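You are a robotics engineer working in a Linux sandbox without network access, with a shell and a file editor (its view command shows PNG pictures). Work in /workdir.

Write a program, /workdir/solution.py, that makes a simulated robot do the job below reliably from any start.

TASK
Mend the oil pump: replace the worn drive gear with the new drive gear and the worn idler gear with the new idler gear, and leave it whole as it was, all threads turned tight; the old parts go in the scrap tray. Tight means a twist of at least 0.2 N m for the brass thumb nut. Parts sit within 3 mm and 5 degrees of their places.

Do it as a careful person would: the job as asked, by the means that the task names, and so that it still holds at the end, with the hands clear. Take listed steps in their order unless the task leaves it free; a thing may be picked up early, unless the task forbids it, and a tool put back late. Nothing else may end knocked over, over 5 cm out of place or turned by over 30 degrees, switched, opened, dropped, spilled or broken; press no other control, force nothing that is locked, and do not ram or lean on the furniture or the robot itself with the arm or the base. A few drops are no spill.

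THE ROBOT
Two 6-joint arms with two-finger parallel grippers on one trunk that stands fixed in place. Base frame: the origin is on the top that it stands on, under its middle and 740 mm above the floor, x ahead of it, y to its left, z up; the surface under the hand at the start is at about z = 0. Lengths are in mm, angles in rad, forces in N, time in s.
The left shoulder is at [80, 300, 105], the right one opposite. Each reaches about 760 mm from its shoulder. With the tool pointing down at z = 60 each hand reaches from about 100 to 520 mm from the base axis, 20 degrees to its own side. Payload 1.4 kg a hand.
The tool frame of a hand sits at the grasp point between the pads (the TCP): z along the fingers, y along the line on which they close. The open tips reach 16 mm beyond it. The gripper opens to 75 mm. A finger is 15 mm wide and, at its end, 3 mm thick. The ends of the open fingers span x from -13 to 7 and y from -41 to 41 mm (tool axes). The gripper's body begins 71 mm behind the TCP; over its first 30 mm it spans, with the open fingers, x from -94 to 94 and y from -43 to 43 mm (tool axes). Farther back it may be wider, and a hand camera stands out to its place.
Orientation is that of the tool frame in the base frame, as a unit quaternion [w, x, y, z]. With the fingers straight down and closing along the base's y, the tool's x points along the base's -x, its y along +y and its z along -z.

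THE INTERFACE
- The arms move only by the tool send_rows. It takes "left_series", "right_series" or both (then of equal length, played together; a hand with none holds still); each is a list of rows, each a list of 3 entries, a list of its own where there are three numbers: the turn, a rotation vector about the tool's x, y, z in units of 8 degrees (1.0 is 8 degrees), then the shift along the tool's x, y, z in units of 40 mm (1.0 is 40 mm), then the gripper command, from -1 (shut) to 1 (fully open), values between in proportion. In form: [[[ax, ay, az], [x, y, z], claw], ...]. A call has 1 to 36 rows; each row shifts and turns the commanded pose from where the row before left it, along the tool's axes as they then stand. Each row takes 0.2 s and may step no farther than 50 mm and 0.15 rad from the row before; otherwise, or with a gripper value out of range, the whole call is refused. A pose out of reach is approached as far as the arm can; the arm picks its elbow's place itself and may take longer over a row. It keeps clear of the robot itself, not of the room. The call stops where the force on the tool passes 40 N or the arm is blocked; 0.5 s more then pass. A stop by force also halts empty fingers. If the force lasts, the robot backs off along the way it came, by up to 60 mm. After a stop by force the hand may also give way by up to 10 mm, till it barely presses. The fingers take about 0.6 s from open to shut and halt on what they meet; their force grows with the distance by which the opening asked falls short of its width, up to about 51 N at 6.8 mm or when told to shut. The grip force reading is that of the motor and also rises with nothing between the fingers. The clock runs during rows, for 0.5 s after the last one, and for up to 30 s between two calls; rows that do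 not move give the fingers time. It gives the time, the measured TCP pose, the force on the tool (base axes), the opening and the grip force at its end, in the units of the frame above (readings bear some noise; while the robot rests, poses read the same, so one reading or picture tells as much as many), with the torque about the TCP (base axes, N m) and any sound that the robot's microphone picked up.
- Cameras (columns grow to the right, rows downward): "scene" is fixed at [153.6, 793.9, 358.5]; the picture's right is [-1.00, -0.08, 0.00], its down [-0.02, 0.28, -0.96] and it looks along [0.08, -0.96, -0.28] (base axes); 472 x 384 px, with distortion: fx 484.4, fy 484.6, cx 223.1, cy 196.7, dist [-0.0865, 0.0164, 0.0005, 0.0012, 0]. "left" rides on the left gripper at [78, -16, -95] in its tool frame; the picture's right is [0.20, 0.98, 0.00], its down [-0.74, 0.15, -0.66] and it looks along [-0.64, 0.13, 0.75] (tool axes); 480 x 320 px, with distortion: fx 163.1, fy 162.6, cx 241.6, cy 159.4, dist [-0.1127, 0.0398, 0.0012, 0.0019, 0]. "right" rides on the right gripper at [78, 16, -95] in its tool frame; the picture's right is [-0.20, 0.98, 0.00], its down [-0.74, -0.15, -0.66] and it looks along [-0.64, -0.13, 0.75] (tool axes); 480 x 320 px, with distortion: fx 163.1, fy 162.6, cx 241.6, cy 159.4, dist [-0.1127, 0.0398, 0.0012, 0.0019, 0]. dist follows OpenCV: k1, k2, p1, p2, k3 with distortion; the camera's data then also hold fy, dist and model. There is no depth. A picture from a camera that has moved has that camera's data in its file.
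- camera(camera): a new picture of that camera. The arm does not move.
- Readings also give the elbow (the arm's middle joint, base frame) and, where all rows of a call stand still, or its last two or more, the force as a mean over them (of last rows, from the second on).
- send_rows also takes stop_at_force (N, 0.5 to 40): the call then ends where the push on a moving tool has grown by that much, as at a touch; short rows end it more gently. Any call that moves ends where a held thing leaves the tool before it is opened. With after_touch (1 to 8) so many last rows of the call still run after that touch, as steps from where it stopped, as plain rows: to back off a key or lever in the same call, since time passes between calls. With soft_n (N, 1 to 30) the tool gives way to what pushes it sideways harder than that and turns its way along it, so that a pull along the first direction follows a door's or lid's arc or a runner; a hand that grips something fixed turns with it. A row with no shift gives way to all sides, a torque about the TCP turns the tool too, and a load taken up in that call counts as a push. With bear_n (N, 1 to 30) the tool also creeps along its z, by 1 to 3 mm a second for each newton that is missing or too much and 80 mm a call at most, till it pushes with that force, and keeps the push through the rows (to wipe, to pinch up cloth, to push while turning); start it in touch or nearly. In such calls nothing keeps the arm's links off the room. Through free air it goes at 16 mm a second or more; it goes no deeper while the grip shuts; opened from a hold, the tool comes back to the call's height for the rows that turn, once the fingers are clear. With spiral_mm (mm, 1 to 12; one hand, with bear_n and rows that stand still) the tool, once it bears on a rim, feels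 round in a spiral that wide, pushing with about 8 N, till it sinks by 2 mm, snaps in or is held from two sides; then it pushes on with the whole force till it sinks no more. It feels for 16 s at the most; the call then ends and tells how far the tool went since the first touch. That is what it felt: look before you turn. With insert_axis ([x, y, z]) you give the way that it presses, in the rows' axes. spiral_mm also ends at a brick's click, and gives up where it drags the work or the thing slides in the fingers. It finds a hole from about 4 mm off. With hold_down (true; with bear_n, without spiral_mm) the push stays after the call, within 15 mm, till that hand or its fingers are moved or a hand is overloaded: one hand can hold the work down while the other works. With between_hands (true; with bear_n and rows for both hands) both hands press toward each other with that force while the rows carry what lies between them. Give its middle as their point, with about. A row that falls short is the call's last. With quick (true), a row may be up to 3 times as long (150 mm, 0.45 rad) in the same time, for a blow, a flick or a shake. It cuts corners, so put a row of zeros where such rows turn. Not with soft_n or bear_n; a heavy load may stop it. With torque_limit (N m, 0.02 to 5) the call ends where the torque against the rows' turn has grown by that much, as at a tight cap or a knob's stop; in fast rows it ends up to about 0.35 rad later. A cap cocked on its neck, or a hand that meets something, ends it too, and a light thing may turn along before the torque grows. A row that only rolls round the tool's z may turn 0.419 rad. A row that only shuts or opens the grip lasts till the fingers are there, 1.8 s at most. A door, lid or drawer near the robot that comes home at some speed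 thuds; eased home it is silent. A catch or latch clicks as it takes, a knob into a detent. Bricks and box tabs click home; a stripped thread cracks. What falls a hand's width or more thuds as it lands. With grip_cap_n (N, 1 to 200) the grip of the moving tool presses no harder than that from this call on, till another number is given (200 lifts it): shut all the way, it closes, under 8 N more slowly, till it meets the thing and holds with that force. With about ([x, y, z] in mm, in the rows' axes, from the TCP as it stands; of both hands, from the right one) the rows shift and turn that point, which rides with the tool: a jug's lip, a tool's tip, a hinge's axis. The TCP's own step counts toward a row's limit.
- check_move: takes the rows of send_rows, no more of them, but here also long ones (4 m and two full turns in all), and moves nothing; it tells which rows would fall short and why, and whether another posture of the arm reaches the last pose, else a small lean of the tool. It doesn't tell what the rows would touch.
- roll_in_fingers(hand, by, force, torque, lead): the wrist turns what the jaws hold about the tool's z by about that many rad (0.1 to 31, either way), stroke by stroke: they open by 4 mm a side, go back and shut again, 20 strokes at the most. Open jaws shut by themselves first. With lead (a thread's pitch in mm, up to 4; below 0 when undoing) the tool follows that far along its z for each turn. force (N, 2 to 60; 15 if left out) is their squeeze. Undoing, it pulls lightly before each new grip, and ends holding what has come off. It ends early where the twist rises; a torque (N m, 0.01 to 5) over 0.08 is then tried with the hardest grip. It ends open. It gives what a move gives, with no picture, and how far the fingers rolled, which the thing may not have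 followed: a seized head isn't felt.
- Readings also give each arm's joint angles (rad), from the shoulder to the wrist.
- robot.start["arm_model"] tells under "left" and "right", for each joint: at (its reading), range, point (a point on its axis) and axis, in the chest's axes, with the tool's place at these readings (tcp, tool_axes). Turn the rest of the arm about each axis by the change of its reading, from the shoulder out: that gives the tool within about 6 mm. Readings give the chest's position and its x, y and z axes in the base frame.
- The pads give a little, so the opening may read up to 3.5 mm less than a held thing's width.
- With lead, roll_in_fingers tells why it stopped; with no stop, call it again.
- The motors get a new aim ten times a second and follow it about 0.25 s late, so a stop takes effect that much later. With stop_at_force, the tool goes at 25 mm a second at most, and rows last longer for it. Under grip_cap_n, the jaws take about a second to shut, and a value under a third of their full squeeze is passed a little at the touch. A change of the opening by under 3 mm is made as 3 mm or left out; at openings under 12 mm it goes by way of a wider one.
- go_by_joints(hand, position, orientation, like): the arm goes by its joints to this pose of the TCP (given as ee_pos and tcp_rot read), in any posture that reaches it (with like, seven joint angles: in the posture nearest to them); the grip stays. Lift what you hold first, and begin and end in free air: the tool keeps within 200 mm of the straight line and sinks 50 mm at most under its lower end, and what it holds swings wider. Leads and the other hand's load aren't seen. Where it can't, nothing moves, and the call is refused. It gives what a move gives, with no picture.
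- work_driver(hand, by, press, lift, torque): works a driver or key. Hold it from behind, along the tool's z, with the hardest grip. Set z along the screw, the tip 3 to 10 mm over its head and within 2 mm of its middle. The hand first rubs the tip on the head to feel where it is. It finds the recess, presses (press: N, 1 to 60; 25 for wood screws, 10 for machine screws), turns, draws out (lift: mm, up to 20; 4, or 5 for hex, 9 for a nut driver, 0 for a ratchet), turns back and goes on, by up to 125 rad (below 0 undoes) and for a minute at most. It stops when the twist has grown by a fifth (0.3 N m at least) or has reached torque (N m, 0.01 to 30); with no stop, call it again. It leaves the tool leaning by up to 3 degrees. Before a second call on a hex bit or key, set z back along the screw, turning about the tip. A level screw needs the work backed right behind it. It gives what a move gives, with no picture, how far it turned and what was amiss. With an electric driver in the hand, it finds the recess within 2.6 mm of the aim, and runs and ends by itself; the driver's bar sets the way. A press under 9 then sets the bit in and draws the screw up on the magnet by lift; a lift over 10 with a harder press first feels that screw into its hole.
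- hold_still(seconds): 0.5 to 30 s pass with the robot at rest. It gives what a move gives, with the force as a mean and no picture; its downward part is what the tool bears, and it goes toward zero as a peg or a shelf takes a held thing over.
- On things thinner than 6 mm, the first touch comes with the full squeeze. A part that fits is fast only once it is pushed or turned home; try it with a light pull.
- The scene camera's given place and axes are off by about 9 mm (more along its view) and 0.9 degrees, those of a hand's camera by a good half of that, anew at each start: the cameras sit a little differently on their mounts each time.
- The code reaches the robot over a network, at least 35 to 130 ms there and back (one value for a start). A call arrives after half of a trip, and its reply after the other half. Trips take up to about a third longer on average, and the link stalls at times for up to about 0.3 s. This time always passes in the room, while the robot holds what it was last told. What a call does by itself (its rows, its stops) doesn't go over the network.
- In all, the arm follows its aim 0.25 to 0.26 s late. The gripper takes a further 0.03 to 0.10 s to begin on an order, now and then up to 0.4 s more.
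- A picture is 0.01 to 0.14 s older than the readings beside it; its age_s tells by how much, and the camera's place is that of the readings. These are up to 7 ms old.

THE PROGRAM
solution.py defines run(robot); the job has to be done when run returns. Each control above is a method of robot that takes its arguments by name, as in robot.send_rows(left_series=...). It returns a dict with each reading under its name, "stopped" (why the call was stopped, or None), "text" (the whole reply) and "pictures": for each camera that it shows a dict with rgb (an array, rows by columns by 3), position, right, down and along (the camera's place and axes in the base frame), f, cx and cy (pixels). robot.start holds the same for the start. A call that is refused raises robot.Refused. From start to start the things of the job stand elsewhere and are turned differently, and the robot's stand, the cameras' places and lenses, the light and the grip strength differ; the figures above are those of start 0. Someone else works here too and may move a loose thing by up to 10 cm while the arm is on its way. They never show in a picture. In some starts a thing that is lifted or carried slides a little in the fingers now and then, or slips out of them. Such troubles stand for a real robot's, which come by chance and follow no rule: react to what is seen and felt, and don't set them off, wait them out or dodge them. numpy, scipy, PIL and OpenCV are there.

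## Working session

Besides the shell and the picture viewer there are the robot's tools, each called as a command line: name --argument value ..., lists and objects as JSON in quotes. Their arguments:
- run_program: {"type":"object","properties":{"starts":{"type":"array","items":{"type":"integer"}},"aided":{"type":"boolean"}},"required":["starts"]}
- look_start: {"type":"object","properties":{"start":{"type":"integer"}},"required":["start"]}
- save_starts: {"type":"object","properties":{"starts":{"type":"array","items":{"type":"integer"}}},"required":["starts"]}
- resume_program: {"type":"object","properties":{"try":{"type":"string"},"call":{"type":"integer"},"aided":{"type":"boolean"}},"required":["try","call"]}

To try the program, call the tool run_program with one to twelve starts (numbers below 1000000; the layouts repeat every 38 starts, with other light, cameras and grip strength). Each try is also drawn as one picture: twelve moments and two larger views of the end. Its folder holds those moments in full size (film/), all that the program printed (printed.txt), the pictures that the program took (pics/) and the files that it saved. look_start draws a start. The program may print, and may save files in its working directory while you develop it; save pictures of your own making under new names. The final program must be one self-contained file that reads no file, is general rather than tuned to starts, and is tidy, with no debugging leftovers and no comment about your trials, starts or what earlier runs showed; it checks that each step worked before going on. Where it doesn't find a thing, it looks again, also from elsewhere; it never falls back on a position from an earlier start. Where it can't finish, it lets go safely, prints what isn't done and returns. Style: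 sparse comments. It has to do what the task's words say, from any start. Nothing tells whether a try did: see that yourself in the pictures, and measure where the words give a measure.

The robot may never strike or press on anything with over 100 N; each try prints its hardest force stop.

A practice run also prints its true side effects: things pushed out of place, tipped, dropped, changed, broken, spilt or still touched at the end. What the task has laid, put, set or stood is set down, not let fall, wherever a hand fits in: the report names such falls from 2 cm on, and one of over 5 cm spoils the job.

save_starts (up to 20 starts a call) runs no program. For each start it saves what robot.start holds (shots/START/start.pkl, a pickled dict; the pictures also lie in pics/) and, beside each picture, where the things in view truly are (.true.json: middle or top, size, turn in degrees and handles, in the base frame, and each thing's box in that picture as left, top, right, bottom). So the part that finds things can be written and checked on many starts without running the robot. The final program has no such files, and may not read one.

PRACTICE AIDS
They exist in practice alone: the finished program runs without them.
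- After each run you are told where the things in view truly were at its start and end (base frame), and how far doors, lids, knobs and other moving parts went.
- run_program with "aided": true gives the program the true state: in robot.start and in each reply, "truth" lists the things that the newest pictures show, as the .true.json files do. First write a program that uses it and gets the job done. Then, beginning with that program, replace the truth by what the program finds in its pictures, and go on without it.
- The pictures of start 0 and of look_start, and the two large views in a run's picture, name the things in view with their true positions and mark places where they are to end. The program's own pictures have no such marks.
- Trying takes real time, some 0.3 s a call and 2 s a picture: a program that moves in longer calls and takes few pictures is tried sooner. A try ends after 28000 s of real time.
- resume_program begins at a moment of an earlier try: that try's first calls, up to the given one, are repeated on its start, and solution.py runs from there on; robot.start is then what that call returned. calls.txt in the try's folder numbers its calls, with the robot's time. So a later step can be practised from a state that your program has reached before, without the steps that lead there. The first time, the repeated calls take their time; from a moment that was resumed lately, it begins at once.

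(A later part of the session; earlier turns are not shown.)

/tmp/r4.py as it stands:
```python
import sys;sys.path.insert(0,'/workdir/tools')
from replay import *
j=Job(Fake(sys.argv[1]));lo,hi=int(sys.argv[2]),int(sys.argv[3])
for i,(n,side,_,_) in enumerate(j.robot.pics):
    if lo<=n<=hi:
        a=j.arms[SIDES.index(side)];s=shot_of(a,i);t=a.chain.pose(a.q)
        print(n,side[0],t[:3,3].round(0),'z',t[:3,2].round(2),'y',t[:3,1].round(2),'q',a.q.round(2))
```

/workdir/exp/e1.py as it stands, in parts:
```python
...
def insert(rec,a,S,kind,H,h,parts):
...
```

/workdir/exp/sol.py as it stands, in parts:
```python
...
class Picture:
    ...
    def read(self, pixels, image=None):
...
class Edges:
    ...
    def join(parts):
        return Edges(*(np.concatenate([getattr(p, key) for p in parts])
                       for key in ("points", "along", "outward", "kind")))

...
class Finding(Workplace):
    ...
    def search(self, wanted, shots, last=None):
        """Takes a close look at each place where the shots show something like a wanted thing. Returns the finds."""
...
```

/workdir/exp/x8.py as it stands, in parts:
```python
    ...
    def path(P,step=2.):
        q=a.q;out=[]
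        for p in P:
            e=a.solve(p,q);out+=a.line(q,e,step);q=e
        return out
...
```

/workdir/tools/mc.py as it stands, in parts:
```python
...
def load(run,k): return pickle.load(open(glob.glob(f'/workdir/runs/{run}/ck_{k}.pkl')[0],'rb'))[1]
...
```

View /workdir/view/a.png

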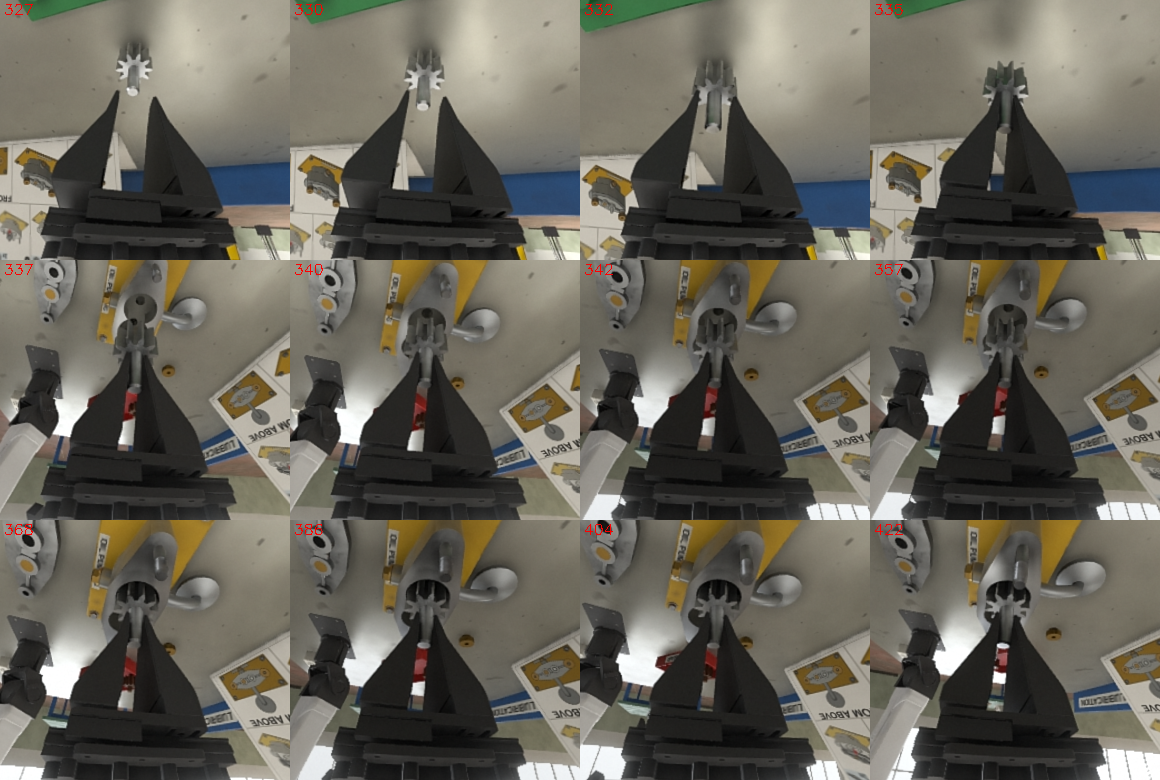

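```bash
cd /workdir && for p in "does not go in" "does not take the thread" "is stuck" "does not go on" "passed its limit"; do echo "$p: $(grep -l "$p" runs/0{47,48,53,54,62}_*/printed.txt 2>/dev/null | cut -d/ -f2 | tr '\n' ' ')"; done; python3 /tmp/r4.py 062_start1058 250 480 | cut -c1-75; sed -n '395,432p' runs/062_start1050/calls.txt | awk '{printf "%s:%s:%s ",$1,$2,substr($4,1,4)}'
```

```text
does not go in: 053_start1028 062_start1050 062_start1058 
does not take the thread: 062_start1054 062_start1057 062_start1058 
is stuck: 
does not go on: 
passed its limit: 062_start1050 
251 r [230.   8. 118.] z [ 0.   -0.04 -1.  ] y [-1.    0.01 -0.  ] q [ 1.13
253 r [230.   8.  92.] z [-0.   -0.04 -1.  ] y [-1.  0.  0.] q [ 1.13  0.5 
256 r [230.   8. 132.] z [-0.   -0.03 -1.  ] y [-1.  0.  0.] q [ 1.13  0.51
258 r [ 219. -357.  133.] z [-0.05 -0.01 -1.  ] y [-0.49  0.87  0.02] q [-0
261 r [ 221. -355.   88.] z [-0.04 -0.01 -1.  ] y [-0.48  0.88  0.01] q [-0
267 r [ 220. -356.   97.] z [-0.05 -0.02 -1.  ] y [-0.43  0.9   0.01] q [-0
270 r [221. -23. 134.] z [-0.03 -0.03 -1.  ] y [ 0.39  0.92 -0.04] q [0.91 
273 r [224. -22. 112.] z [-0.02 -0.03 -1.  ] y [ 0.39  0.92 -0.03] q [0.91 
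275 r [224. -23.  89.] z [-0.02 -0.03 -1.  ] y [ 0.39  0.92 -0.03] q [0.91 
278 r [224. -24. 130.] z [-0.02 -0.03 -1.  ] y [ 0.39  0.92 -0.04] q [0.91 
281 r [ 267. -310.  129.] z [-0.04 -0.03 -1.  ] y [-0.72  0.69  0.01] q [ 0
283 r [ 269. -311.   88.] z [-0.03 -0.02 -1.  ] y [-0.73  0.69  0.01] q [ 0
289 r [ 270. -310.   96.] z [-0.04 -0.04 -1.  ] y [-0.72  0.69 -0.  ] q [ 0
322 l [149. 182. 101.] z [-0.   -0.06 -1.  ] y [ 0.89 -0.45  0.02] q [ 1.13
325 l [154. 183.  77.] z [ 0.01 -0.04 -1.  ] y [ 0.89 -0.45  0.02] q [ 1.11
327 l [154. 183.  53.] z [ 0.01 -0.05 -1.  ] y [ 0.9  -0.45  0.03] q [ 1.11
330 l [155. 184.  88.] z [ 0.01 -0.05 -1.  ] y [ 0.89 -0.45  0.03] q [ 1.11
332 l [213.   8. 168.] z [ 0.01 -0.07 -1.  ] y [ 0.91  0.41 -0.02] q [ 1.08
335 l [218.   4. 145.] z [-0.   -0.03 -1.  ] y [ 0.9   0.43 -0.01] q [ 1.08
337 l [218.   8. 140.] z [ 0.01 -0.14 -0.99] y [ 0.9   0.44 -0.05] q [ 1.05
346 l [218.   8. 141.] z [ 0.02 -0.15 -0.99] y [ 0.9   0.44 -0.05] q [ 1.05
354 l [218.   8. 141.] z [ 0.01 -0.15 -0.99] y [ 0.86  0.51 -0.07] q [1.04 
365 l [218.   8. 140.] z [ 0.01 -0.15 -0.99] y [ 0.92  0.38 -0.05] q [ 1.06
375 l [218.   9. 140.] z [ 0.01 -0.15 -0.99] y [ 0.81  0.58 -0.08] q [1.02 
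383 l [218.   8. 139.] z [ 0.01 -0.15 -0.99] y [ 0.95  0.31 -0.04] q [ 1.07
392 l [218.  10. 140.] z [ 0.01 -0.15 -0.99] y [ 0.72  0.69 -0.1 ] q [1.01 
400 l [115.  59. 102.] z [-0.01 -0.04 -1.  ] y [ 0.98  0.18 -0.01] q [ 1.34
406 l [116.  57. 112.] z [-0.01 -0.04 -1.  ] y [ 0.98  0.18 -0.01] q [ 1.34
410 l [125. 110. 158.] z [-0.04 -0.28 -0.96] y [ 0.98 -0.21  0.02] q [ 1.24
413 l [ 70.  85. 157.] z [ 0.18 -0.16 -0.97] y [ 0.54  0.84 -0.04] q [ 1.49
416 l [167.  66. 156.] z [-0.23 -0.09 -0.97] y [ 0.17 -0.98  0.06] q [ 1.14
419 l [147.  64. 156.] z [-0.01 -0.06 -1.  ] y [-0.22  0.97 -0.05] q [ 1.03
422 l [128. 104. 118.] z [-0.04 -0.29 -0.96] y [ 0.98 -0.2   0.02] q [ 1.23
425 l [ 72.  82. 116.] z [ 0.18 -0.16 -0.97] y [ 0.54  0.84 -0.04] q [ 1.49
429 l [170.  63. 116.] z [-0.23 -0.1  -0.97] y [ 0.17 -0.98  0.06] q [ 1.13
464 l [113.  56. 101.] z [-0.03 -0.04 -1.  ] y [ 1.   -0.07 -0.03] q [ 1.38
467 l [118.  57.  80.] z [-0.02 -0.04 -1.  ] y [ 1.   -0.07 -0.02] q [ 1.37
469 l [116.  55.  55.] z [-0.02 -0.04 -1.  ] y [ 1.   -0.06 -0.01] q [ 1.37
472 l [117.  55.  90.] z [-0.02 -0.04 -1.  ] y [ 1.   -0.06 -0.01] q [ 1.37
474 l [217.  10. 171.] z [ 0.01 -0.07 -1.  ] y [ 0.97  0.24 -0.  ] q [ 1.1 
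478 l [216.   8. 141.] z [-0.01 -0.03 -1.  ] y [ 0.97  0.24 -0.01] q [ 1.1 
480 l [217.   9. 129.] z [-0.01 -0.12 -0.99] y [ 0.97  0.24 -0.04] q [ 1.08
395:726.5:send 396:728.3:send 397:730.3:send 398:732.1:send 399:734.1:send 400:736.0:send 401:738.2:send 402:740.2:send 403:742.6:send 404:744.6:send 405:746.4:send 406:747.2:go_b 407:749.6:send 408:752.2:send 409:753.0:go_b 410:753.8:send 411:755.5:send 412:756.3:go_b 413:757.0:send 414:758.0:send 415:759.2:send 416:764.3:send 417:771.7:send 418:772.7:send 419:772.8:came 420:776.9:send 421:777.6:send 422:777.7:came 423:783.0:send 424:783.8:send 425:783.9:came 426:788.0:send 427:788.8:send 428:788.9:came 429:794.3:send 430:795.1:send 431:795.2:came 432:801.5:send 
```

```bash
cd /workdir && python3 - <<'EOF'
import glob,re,collections
# sequences of presses for gear fitting in logged development runs
n=collections.Counter();ex=[]
for f in sorted(glob.glob('/workdir/runs/0[3-6]*/log.txt')):
    s=open(f).read()
    for part in s.split('STEP ')[1:]:
        if not part.startswith('fit the new'): continue
        P=[[float(x) for x in re.search(r'press \[([^\]]*)\]',l)[1].split()] for l in part.split('\n') if '   press [' in l]
        z=[p[2] for p in P];n[len(z)]+=1
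        if len(z)>8: ex.append((f.split('/')[-2],part[12:17],[round(x) for x in z]))
print(sorted(n.items()))
for e in ex[-25:]: print(*e)
EOF
```

```text
[(0, 6), (4, 93), (7, 4), (8, 3), (10, 2), (11, 1), (12, 1), (13, 2), (21, 1)]
039_start11 drive [26, 26, 23, 26, 25, 24, 26, 25, 23, 26, 22, 14, 0]
040_start18 drive [20, 19, 15, 7, 20, 19, 15, 7, 27, 26, 26, 26, 26, 26, 27, 26, 26, 26, 25, 16, 1]
045_start76 idler [22, 20, 15, 3, 22, 20, 15, 3, 22, 21, 14, 0]
046_start80 drive [23, 22, 23, 23, 22, 23, 26, 25, 25, 25, 20, 14, 1]
046_start83 drive [22, 21, 18, 8, 22, 21, 21, 24, 22, 13, -1]
046_start90 drive [24, 22, 23, 22, 23, 23, 23, 20, 15, -1]
061_start1041 idler [23, 21, 24, 24, 22, 24, 23, 21, 14, 0]
```

```bash
cd /workdir && cat > /tmp/n1.py <<'EOF'
import sys,glob,json,cv2,numpy as np
sys.path.insert(0,'/workdir/tools')
rows=[]
for run in ('062_start1054','062_start1057','062_start1058'):
    fs=sorted(glob.glob(f'/workdir/runs/{run}/pics/*.json'),key=lambda f:int(f.split('/')[-1].split('_')[0]))
    fs=[f for f in fs if 'true' not in f and not f.split('/')[-1].startswith('000')]
    print(run,' '.join(f"{f.split('/')[-1][:-5].replace('_right','r').replace('_left','l')}:{json.load(open(f))['position'][2]:.0f}" for f in fs[-36:]))
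EOF
python3 /tmp/n1.py
```

```text
062_start1054 513r:232 528r:232 533r:161 536r:137 544r:114 547r:150 550r:228 553r:217 566r:217 614r:157 617r:135 627r:112 630r:147 633r:242 636r:230 646r:229 655r:228 671r:229 678r:151 685r:151 688r:228 691r:220 694r:228 697r:240 701r:188 704r:187 707r:179 710r:163 713r:140 717r:116 720r:150 723r:238 726r:227 817r:249 821r:242 825r:247
062_start1057 395l:238 398l:225 415l:226 418l:158 421l:135 423l:110 426l:146 428l:242 431l:228 479r:155 482r:133 484r:111 487r:146 489r:232 493r:222 504r:223 516r:222 531r:222 547r:151 554r:148 557r:224 560r:225 563r:226 566r:254 570r:185 573r:185 576r:186 579r:157 582r:134 588r:110 591r:144 593r:229 596r:219 665l:246 668l:245 671l:251
062_start1058 568l:239 571l:226 588l:229 591l:158 594l:136 602l:112 605l:148 607l:247 610l:232 660r:161 663r:139 670r:115 673r:150 675r:236 678r:223 689r:224 697r:223 708r:224 724r:156 731r:155 734r:227 737r:221 740r:226 743r:254 746r:187 749r:182 753r:186 756r:158 759r:138 769r:115 772r:150 774r:227 777r:216 824l:244 827l:250 830l:244
```

```bash
cd /workdir && cmp solution.py exp/final_062.py && echo same && wc -l solution.py && python3 -m py_compile solution.py && grep -nE "open\(|pickle|truth|imwrite|\.save\(|start [0-9]|trial|debug|TODO" solution.py | head -20; grep -n "^import\|^from" solution.py; grep -n "print(" solution.py
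```

```text
same
2343 solution.py
6:import itertools
7:import re
8:from collections import namedtuple
9:from contextlib import suppress
10:from functools import cached_property, lru_cache
11:from operator import itemgetter
13:import cv2
14:import numpy as np
15:from scipy.spatial.distance import cdist
16:from scipy.spatial.transform import Rotation
1168:def footprint(shapes, margin=0.0):
1540:        return bases | footprint(shapes, 5)
1544:        return footprint(placed(COVER, self.survey.pose), 6)
1548:        tray = footprint([] if self.tray.lost else self.tray.shapes)
1550:        plate = footprint(placed(PUMP[:1], self.survey.pose))
1555:        return (footprint(thing.shapes, 8) & self.deck()).any()
1659:        return taken & ~(self.deck() & self.was_over_pump(thing)) | footprint(
1679:        rank, finds = score * (1 - 0.5 * footprint(self.fixtures, 28)), []
1996:        print("Not done: " + "; ".join(step[0] for step in steps) if steps else "The pump is mended.")
2007:                print(f"Trying to {title}: {trouble}")
2052:                    print(f"The {arm.side} camera shows its fingers poorly.")
2210:                print(f"A thumb nut is tight: the twist reads {twists[-1]:.2f} N m.")
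```

```bash
cd /workdir && cat src/j_job.py
```

```text
# ---------------------------------------------------------------- the job

TURNING = BY_RIM._replace(opening=41.0)


class Job(Handling):
    """The steps of the repair, each tried again after a mishap."""

    TRIES = 20

    def __init__(self, robot):
        super().__init__(robot)
        self.nuts = [Thing("thumb nut", "nut", yellow, frame([0, y, NUT_SEAT])) for y in STUDS]
        self.cover = Thing("cover", "cover", grey, frame([0, 0, DECK]))
        self.worn, self.new = ([Thing(f"{state} {kind} gear", kind, hue, frame([0, y, GEAR_SEAT]))
                                for kind, y in BORES.items()] for state, hue in (("worn", rusty), ("new", grey)))
        self.worn[0].seat = self.worn[0].seat @ upright([0, 0, 0], TOOTH / 2)
        self.things += [*self.nuts, self.cover, *self.worn, *self.new]

    def steps(self):
        return ([("find the pump, the tray and the new gears", self.take_stock, None)]
                + [("unscrew a thumb nut", self.unscrew, nut) for nut in self.nuts]
                + [("take the cover off", self.uncover, self.cover)]
                + [(f"scrap the {gear.name}", self.scrap, gear) for gear in self.worn]
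                + [(f"fit the {gear.name}", self.fit_gear, gear) for gear in self.new]
                + [("put the cover on", self.fit_cover, self.cover)]
                + [("screw a thumb nut tight", self.screw_on, nut) for nut in self.nuts]
                + [("see that the pump is whole", self.inspect, None)])

    def work(self):
        steps = self.steps()
        while steps and self.attempt(*steps[0]):
            steps.pop(0)
        self.attempt("clear the hands", self.withdraw, None)
        print("Not done: " + "; ".join(step[0] for step in steps) if steps else "The pump is mended.")

    def attempt(self, title, step, thing):
        self.leeway = 0.0
        for again in range(self.TRIES):
            try:
                if again:
                    self.recover()
                step(thing)
                return True
            except Exception as trouble:  # also a refused call, or a fit that breaks down
                print(f"Trying to {title}: {trouble}")
                if isinstance(trouble, Missing):
                    break
        return False

    def recover(self):
        """Frees the working hand: it sets down what it holds, and rises."""
        arm = self.active
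        if arm and self.held_by(arm):
            thing = self.held_by(arm)
            self.park(arm)
            thing.lose()
        elif arm:
            arm.grip(min(max(arm.width + 14, arm.opening), OPEN))
            arm.move(shifted(arm.pose, max(130 - arm.pose[2, 3], 0) * self.way_up(arm)), 10)

    def withdraw(self, _):
        self.recover()
        if self.active:
            self.cross(self.active, self.home(self.active))

    def inspect(self, _):
        for nut in self.nuts:
            if not self.seated(nut):
                self.screw_on(nut)
        self.check_down([self.cover, *self.nuts], self.look_at(self.survey.pose[:3, 3] + DECK * UP, 3, 170))

    def check_down(self, things, shots):
        """Goes on only if the shots show these things down in their places in the pump."""
        for shot in shots:
            self.sight_pump(shot, *things)
        for thing in things:
            fit = fit_edges(thing.pose, [view_of(shot, thing.parts, self.shapes(thing)) for shot in shots],
                            spread_of([1, 1, 3], 1.5))
            if fit.support < 0.4 or norm(gap(self.survey.pose @ thing.seat, fit.pose)[:3]) > 2.5:
                thing.set(fit.pose, self.survey)
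                raise Trouble(f"the {thing.name} is not down in its place")

    def take_stock(self, _):
        if not self.survey:
            for arm in self.arms:
                self.must(arm, arm.move(pointing([250, arm.chain.foot[1], 160], 0, -0.1)))
            for arm in self.arms:
                self.use(arm)
                if arm.find_mount() < 0.6:
                    print(f"The {arm.side} camera shows its fingers poorly.")
            shots = self.look_round()
            self.survey = survey_pump(self.arms, shots)
            if not self.survey:
                raise Trouble("cannot find the pump")
            for thing in (*self.nuts, self.cover, *self.worn):
                thing.set(self.survey.pose @ thing.seat, self.survey)
            self.fixtures += [shape for pose in find_leaflet(shots) for shape in placed(LEAFLET, pose)]
            self.plain = (in_all(shots, 2, texture) < 0.45) & (in_all(shots, 2, colour) < 0.5)
            self.busy = blobs(in_all(shots, 15, texture), 14)
            self.search([self.tray], shots)
            self.search(self.new, shots)
        for things in ([self.tray], self.new):
            if any(thing.lost for thing in things):
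                self.find(*(thing for thing in things if thing.lost))
        self.sort_gears()

    def sort_gears(self):
        """Swaps the new gears' names if their shafts show that they were mixed up."""
        drive, idler = self.new
        long = [gear.signs[0].max() - gear.signs[1].max() for gear in self.new]
        mixed = long[0] < max(long[1], -0.1) and self.survey not in (drive.anchor, idler.anchor)
        if mixed:
            for key in ("anchor", "local", "lost", "hold"):
                vars(drive)[key], vars(idler)[key] = vars(idler)[key], vars(drive)[key]
            drive.signs, idler.signs = np.zeros((2, 2, 2))
        return mixed

    def cleared(self, thing):
        """Whether a thing is out of the pump. If it has come to lie on the pump, it is first moved away."""
        for _ in range(4):
            if thing.lost:
                self.find(thing)
            if thing.anchor is self.survey or not self.on_pump(thing):
                return thing.anchor is not self.survey
            self.improve(thing)
        raise Trouble(f"cannot get the {thing.name} off the pump")

    # ------------------------------------------------------------ nuts

    def strokes(self, arm, nut):
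        """The widest range of headings through which an arm can turn a nut on its stud."""
        seat, shapes = self.survey.pose @ nut.seat, self.shapes(nut)
        headings = arm.bearing(seat[:3, 3]) + np.arange(-2.2, 2.3, 0.2)
        costs = [self.cost(arm, [nut.tool(Grasp(arm, heading, 0, TURNING), seat, z) for z in (1, 16)],
                           TURNING.opening, shapes) for heading in headings]
        runs = [[heading for heading, _ in run] for fine, run in
                itertools.groupby(zip(headings, costs), lambda pair: pair[1] < 4) if fine]
        run = max(runs, key=len, default=[0.0])
        spare = max(run[-1] - run[0] - 3.6, 0) / 2
        return run[0] + spare, run[-1] - spare

    def arc(self, arm, nut, start, end, rise=0.0, rate=0.35):
        """Joint readings that roll the hand about a nut on its stud, from one heading to another."""
        path = [None]
        for share in np.linspace(0, 1, int(abs(end - start) / rate) + 2)[1:]:
            grasp = Grasp(arm, start + share * (end - start), 0, TURNING)
            path.append(arm.solve(nut.tool(grasp, back=share * rise), path[-1]))
        return path[1:]

    def regrip(self, arm, nut, start, end, closed=0.0):
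        arm.relax()
        path = self.arc(arm, nut, start, end, rate=0.4)
        self.must(arm, arm.follow([TURNING.opening, *path, path[-1], closed], ease=False, quick=True))
        if abs(arm.width - TURNING.width + 0.5) > 3.5:
            raise Trouble("the fingers did not close on the nut")

    def comes_off(self, arm):
        """A light pull on the nut in the fingers."""
        before = arm.pose
        self.must(arm, arm.press([shifted(before, 9 * UP)], 4))
        return arm.pose[2, 3] - before[2, 3] > 2.8

    def unscrew(self, nut):
        if self.cleared(nut):
            return
        ranges = {arm: self.strokes(arm, nut) for arm in self.arms}
        arm = max(self.arms, key=lambda each: np.ptp(ranges[each]) - each.reach(nut.pose[:3, 3]) / 150)
        low, high = ranges[arm]
        if high - low < 0.7:
            raise Trouble("no room to turn the nut")
        self.close_on(nut, Grasp(arm, (low + high) / 2, 0.0, TURNING))
        start, rise = (low + high) / 2, PITCH / (2 * np.pi)
        for _ in range(int(14 / rise / (high - low))):
            self.must(arm, arm.follow(self.arc(arm, nut, start, high, (high - start) * rise), quick=True))
            nut.local = shifted(nut.local, (high - start) * rise * UP)
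            if nut.local[2, 3] > NUT_SEAT + 5.5 and self.comes_off(arm):
                nut.local = shifted(nut.local, 6 * UP)
                self.lift(arm, nut, 18)
                return self.park(arm)
            start = low
            nut.local[2, 3] = min(nut.local[2, 3], STUD_TOP - 1.5)
            self.regrip(arm, nut, high, low)
        raise Trouble("the nut does not come off")

    def start_nut(self, nut):
        """Sets a nut on its stud and turns it till the thread holds. Returns the arm."""
        def after(arm, held):
            return 6 - np.ptp(self.strokes(arm, nut)) if np.ptp(self.strokes(arm, nut)) > 1.5 else np.inf

        arm = self.fetch(nut, after, (0.0,))
        low, high = self.strokes(arm, nut)

        def tool(z, heading=high, shift=0):
            yaw = yaw_of(pointing([0, 0, 0], heading) @ nut.local)
            return upright(apply(self.survey.pose, [0, nut.seat[1, 3], z]) + shift, yaw) @ inv(nut.local)

        self.travel(arm, tool(118))
        self.look_over(arm)
        arm.relax()
        for _ in range(4):
            self.must(arm, arm.move(tool(107), 8))
            self.look_over(arm)
            shift = arm.settle(tool(100), 0.7, nut.local[:3, 3])
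            self.must(arm, arm.press([tool(91, high, shift)]))
            path = [arm.q]
            for heading in np.linspace(high, low, int((high - low) / 0.14) + 2)[1:]:
                path.append(arm.solve(tool(91.5, heading, shift), path[-1]))
            self.must(arm, arm.follow(path[1:], ease=False))
            if not self.comes_off(arm):
                arm.load, height = 0.0, STUD_TOP - 2 - PITCH * (high - low) / (2 * np.pi)
                nut.set(self.survey.pose @ frame([0, nut.seat[1, 3], height]), self.survey)
                arm.relax()
                return arm
            self.must(arm, arm.move(tool(107, low), 8))
        raise Trouble("the nut does not take the thread")

    def screw_on(self, nut):
        if nut.lost:
            self.find(nut)
        if nut.anchor is self.survey and self.over_seat(nut)[2, 3] < -3.5:  # only upside down does its rim sit so low
            nut.signs = np.array([[0, 2.0], [0, 2.0]])
            self.unscrew(nut)
        if nut.anchor is self.survey:
            arm = max(self.arms, key=lambda each: np.ptp(self.strokes(each, nut)))
            low, high = self.strokes(arm, nut)
            self.close_on(nut, Grasp(arm, low, 0.0, TURNING))
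        else:
            arm = self.start_nut(nut)
            low, high = self.strokes(arm, nut)
        sink = PITCH * (high - low) / (2 * np.pi)
        for _ in range(int(12 / sink)):
            self.regrip(arm, nut, low, high, TURNING.width - 4.5)  # so light that the pads slip once the nut is down
            self.must(arm, arm.follow(self.arc(arm, nut, high, low, -sink, 0.25), ease=False, quick=True))
            nut.local[2, 3] = max(nut.local[2, 3] - sink, NUT_SEAT)
            down = arm.twist > 0.13 or nut.local[2, 3] == NUT_SEAT
            if down and self.tighten(arm, nut, low, min(low + 1.5, high)):
                return
        raise Trouble("the nut does not come tight")

    def tighten(self, arm, nut, low, high):
        """Turns a nut on in small steps till the twist is well over what is asked."""
        self.regrip(arm, nut, low, high)
        twists = []
        for q in self.arc(arm, nut, high, low, rate=0.1):
            self.must(arm, arm.follow([q], ease=False))
            twists.append(arm.twist)
            if twists[-1] > 0.45 or len(twists) > 3 and min(twists[-4:]) > 0.33:
                print(f"A thumb nut is tight: the twist reads {twists[-1]:.2f} N m.")
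                arm.grip(TURNING.opening)
                self.must(arm, arm.move(shifted(arm.pose, 25 * UP), 8))
                nut.local = nut.seat.copy()
                return True
        return False

    # ------------------------------------------------------------ cover and gears

    def look_over(self, arm):
        self.sight_held(self.sight_pump(arm.look()))

    def over_seat(self, thing):
        """A held thing's pose from its seat."""
        return inv(self.survey.pose @ thing.seat) @ thing.pose

    def seated(self, thing):
        """Whether a thing is in its place in the pump. Looks for it if it is lost."""
        if thing.lost:
            self.find(thing)
        return thing.anchor is self.survey and norm(self.over_seat(thing)[:3, 3]) < 2.5

    def uncover(self, cover):
        if not self.cleared(cover):
            self.park(self.fetch(cover, lambda arm, held: self.placing(cover, arm, held, 0.0, [arm])[0]))

    def scrap(self, gear):
        def placing(arm, held):
            options, shapes = [], self.shapes(gear)
            axes = turned_to(held, 0.0 if tilt_of(DOWN @ held[:3, :3]) < 0.5 else np.pi / 2)
            heading = np.arctan2(*(axes @ held[:3, :3].T)[1::-1, 1]) - np.pi / 2
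            for x, y, turn in itertools.product((-30, 30), (-18, 18), (-0.8, 0, 0.8)):
                place = apply(self.tray.pose, [x, y, 4])
                pose = gear.resting(place, spin(arm.bearing(place) + turn - heading) @ axes)
                room = clearance(carried(pose, gear.dots),
                                 [shape for other in self.worn if other.anchor is self.tray for shape in other.shapes])
                wall = (np.abs(apply(inv(self.tray.pose) @ pose, gear.cloud)[:, :2]) - (62, 52)).max()
                cost = self.cost(arm, [pose @ inv(held)], 54 if axes[2, 2] < 0.9 else 35, shapes)
                options.append((cost + (40 - room) / 5 + max(wall, 0), pose))
            return cheapest(options)

        if self.tray.lost:
            self.find(self.tray)
        if gear.lost:
            self.find(gear)
        if gear.anchor is not self.tray:
            arm = self.fetch(gear, lambda arm, held: placing(arm, held)[0], any_way_up=True)
            pose = placing(arm, gear.local)[1]
            if pose is not None:
                self.travel(arm, shifted(pose @ inv(gear.local), 80 * UP))
                self.sight(arm, self.tray, 10)
            self.put(arm, placing(arm, gear.local)[1], self.tray)

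    def fit_gear(self, gear):
        """Puts a gear in tipped, so that one side of the pocket's rim guides it, with its teeth in the other's gaps."""
        out = np.array([0, np.sign(gear.seat[1, 3]), 0])
        mates = [yaw_of(other.local) for other in self.new if other.anchor is self.survey and other is not gear]
        phase = TOOTH / 2 - sum(mates)

        def tool(held, yaw, z, aside=0.0, tip=0.0):
            face = frame([0, gear.seat[1, 3], DECK + z] + aside * out, rot(np.cross(UP, out) * tip) @ spin(yaw))
            return self.survey.pose @ face @ frame(-STUB * UP) @ inv(held)

        def best_yaw(arm, held):
            ways = [(yaw, [tool(held, yaw, 6, -4, 0.105), tool(held, yaw, -10), tool(held, yaw, -20)])
                    for yaw in phase + TOOTH * np.arange(10)]
            return min((self.cost(arm, way, BY_SHAFT.opening, self.shapes(gear)), yaw) for yaw, way in ways)

        if self.seated(gear):
            return
        arm = self.fetch(gear, lambda arm, held: best_yaw(arm, held)[0])
        if self.sort_gears():
            raise Trouble("this is the other gear")
        yaw, shift = best_yaw(arm, gear.local)[1], np.zeros(3)

        def at(*place):
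            return shifted(tool(gear.local, yaw + twist, *place), shift)

        twist = 0.0
        self.travel(arm, at(55))
        self.look_over(arm)
        self.must(arm, arm.move(at(25), 10))
        arm.relax()
        self.look_over(arm)
        for twist in (0.0, 0.0, 0.08, -0.08, 0.16, -0.16, 0.3):
            shift = np.zeros(3)
            self.must(arm, arm.move(at(14, -4, 0.105), 6))
            self.look_over(arm)
            shift = arm.settle(at(6, -4, 0.105), 1.2, apply(gear.local, STUB * UP)) * [1, 1, 0.5]
            self.must(arm, arm.press([at(-2.5, -4, 0.105)]))
            self.must(arm, arm.press([at(-3.5, 4, 0.105)], 1.5))
            self.must(arm, arm.press([at(-10, 1.5)], 1.5))
            if self.over_seat(gear)[2, 3] < 20:
                self.must(arm, arm.press([at(-31)], 3))
            arm.relax()
            if self.over_seat(gear)[2, 3] < 3:
                self.look_over(arm)
                turned = yaw_of(self.over_seat(gear))
                self.let_go(arm, self.survey, 30)
                gear.local = gear.seat @ upright([0, 0, 0], turned)
                return
            self.must(arm, arm.move(at(8), 4))
        raise Trouble(f"the {gear.name} does not go in")

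    def fit_cover(self, cover):
        def tool(held, z):
            return self.survey.pose @ frame(z * UP) @ inv(held)

        def after(arm, held):
            return self.cost(arm, [tool(held, z) for z in (DECK + 3, 108)], OPEN, self.shapes(cover))

        if self.seated(cover):
            return
        arm = self.fetch(cover, after)
        self.travel(arm, tool(cover.local, 125))
        self.look_over(arm)
        arm.relax()
        for _ in range(6):
            self.must(arm, arm.move(tool(cover.local, 113), 5))
            self.look_over(arm)
            shift = arm.settle(tool(cover.local, 106), 0.7, cover.local[:3, 3])
            self.must(arm, arm.press([shifted(tool(cover.local, 90), shift)]))
            if self.over_seat(cover)[2, 3] < 25:
                self.must(arm, arm.press([shifted(tool(cover.local, DECK - 6), shift)], 3))
            arm.relax()
            if self.over_seat(cover)[2, 3] < 8:  # the fingertips may reach the housing first
                self.let_go(arm, self.survey, 45)
                cover.local = cover.seat.copy()
                return self.check_down([cover], [arm.look()])
        raise Trouble("the cover does not go on")


def run(robot):
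    Job(robot).work()
```

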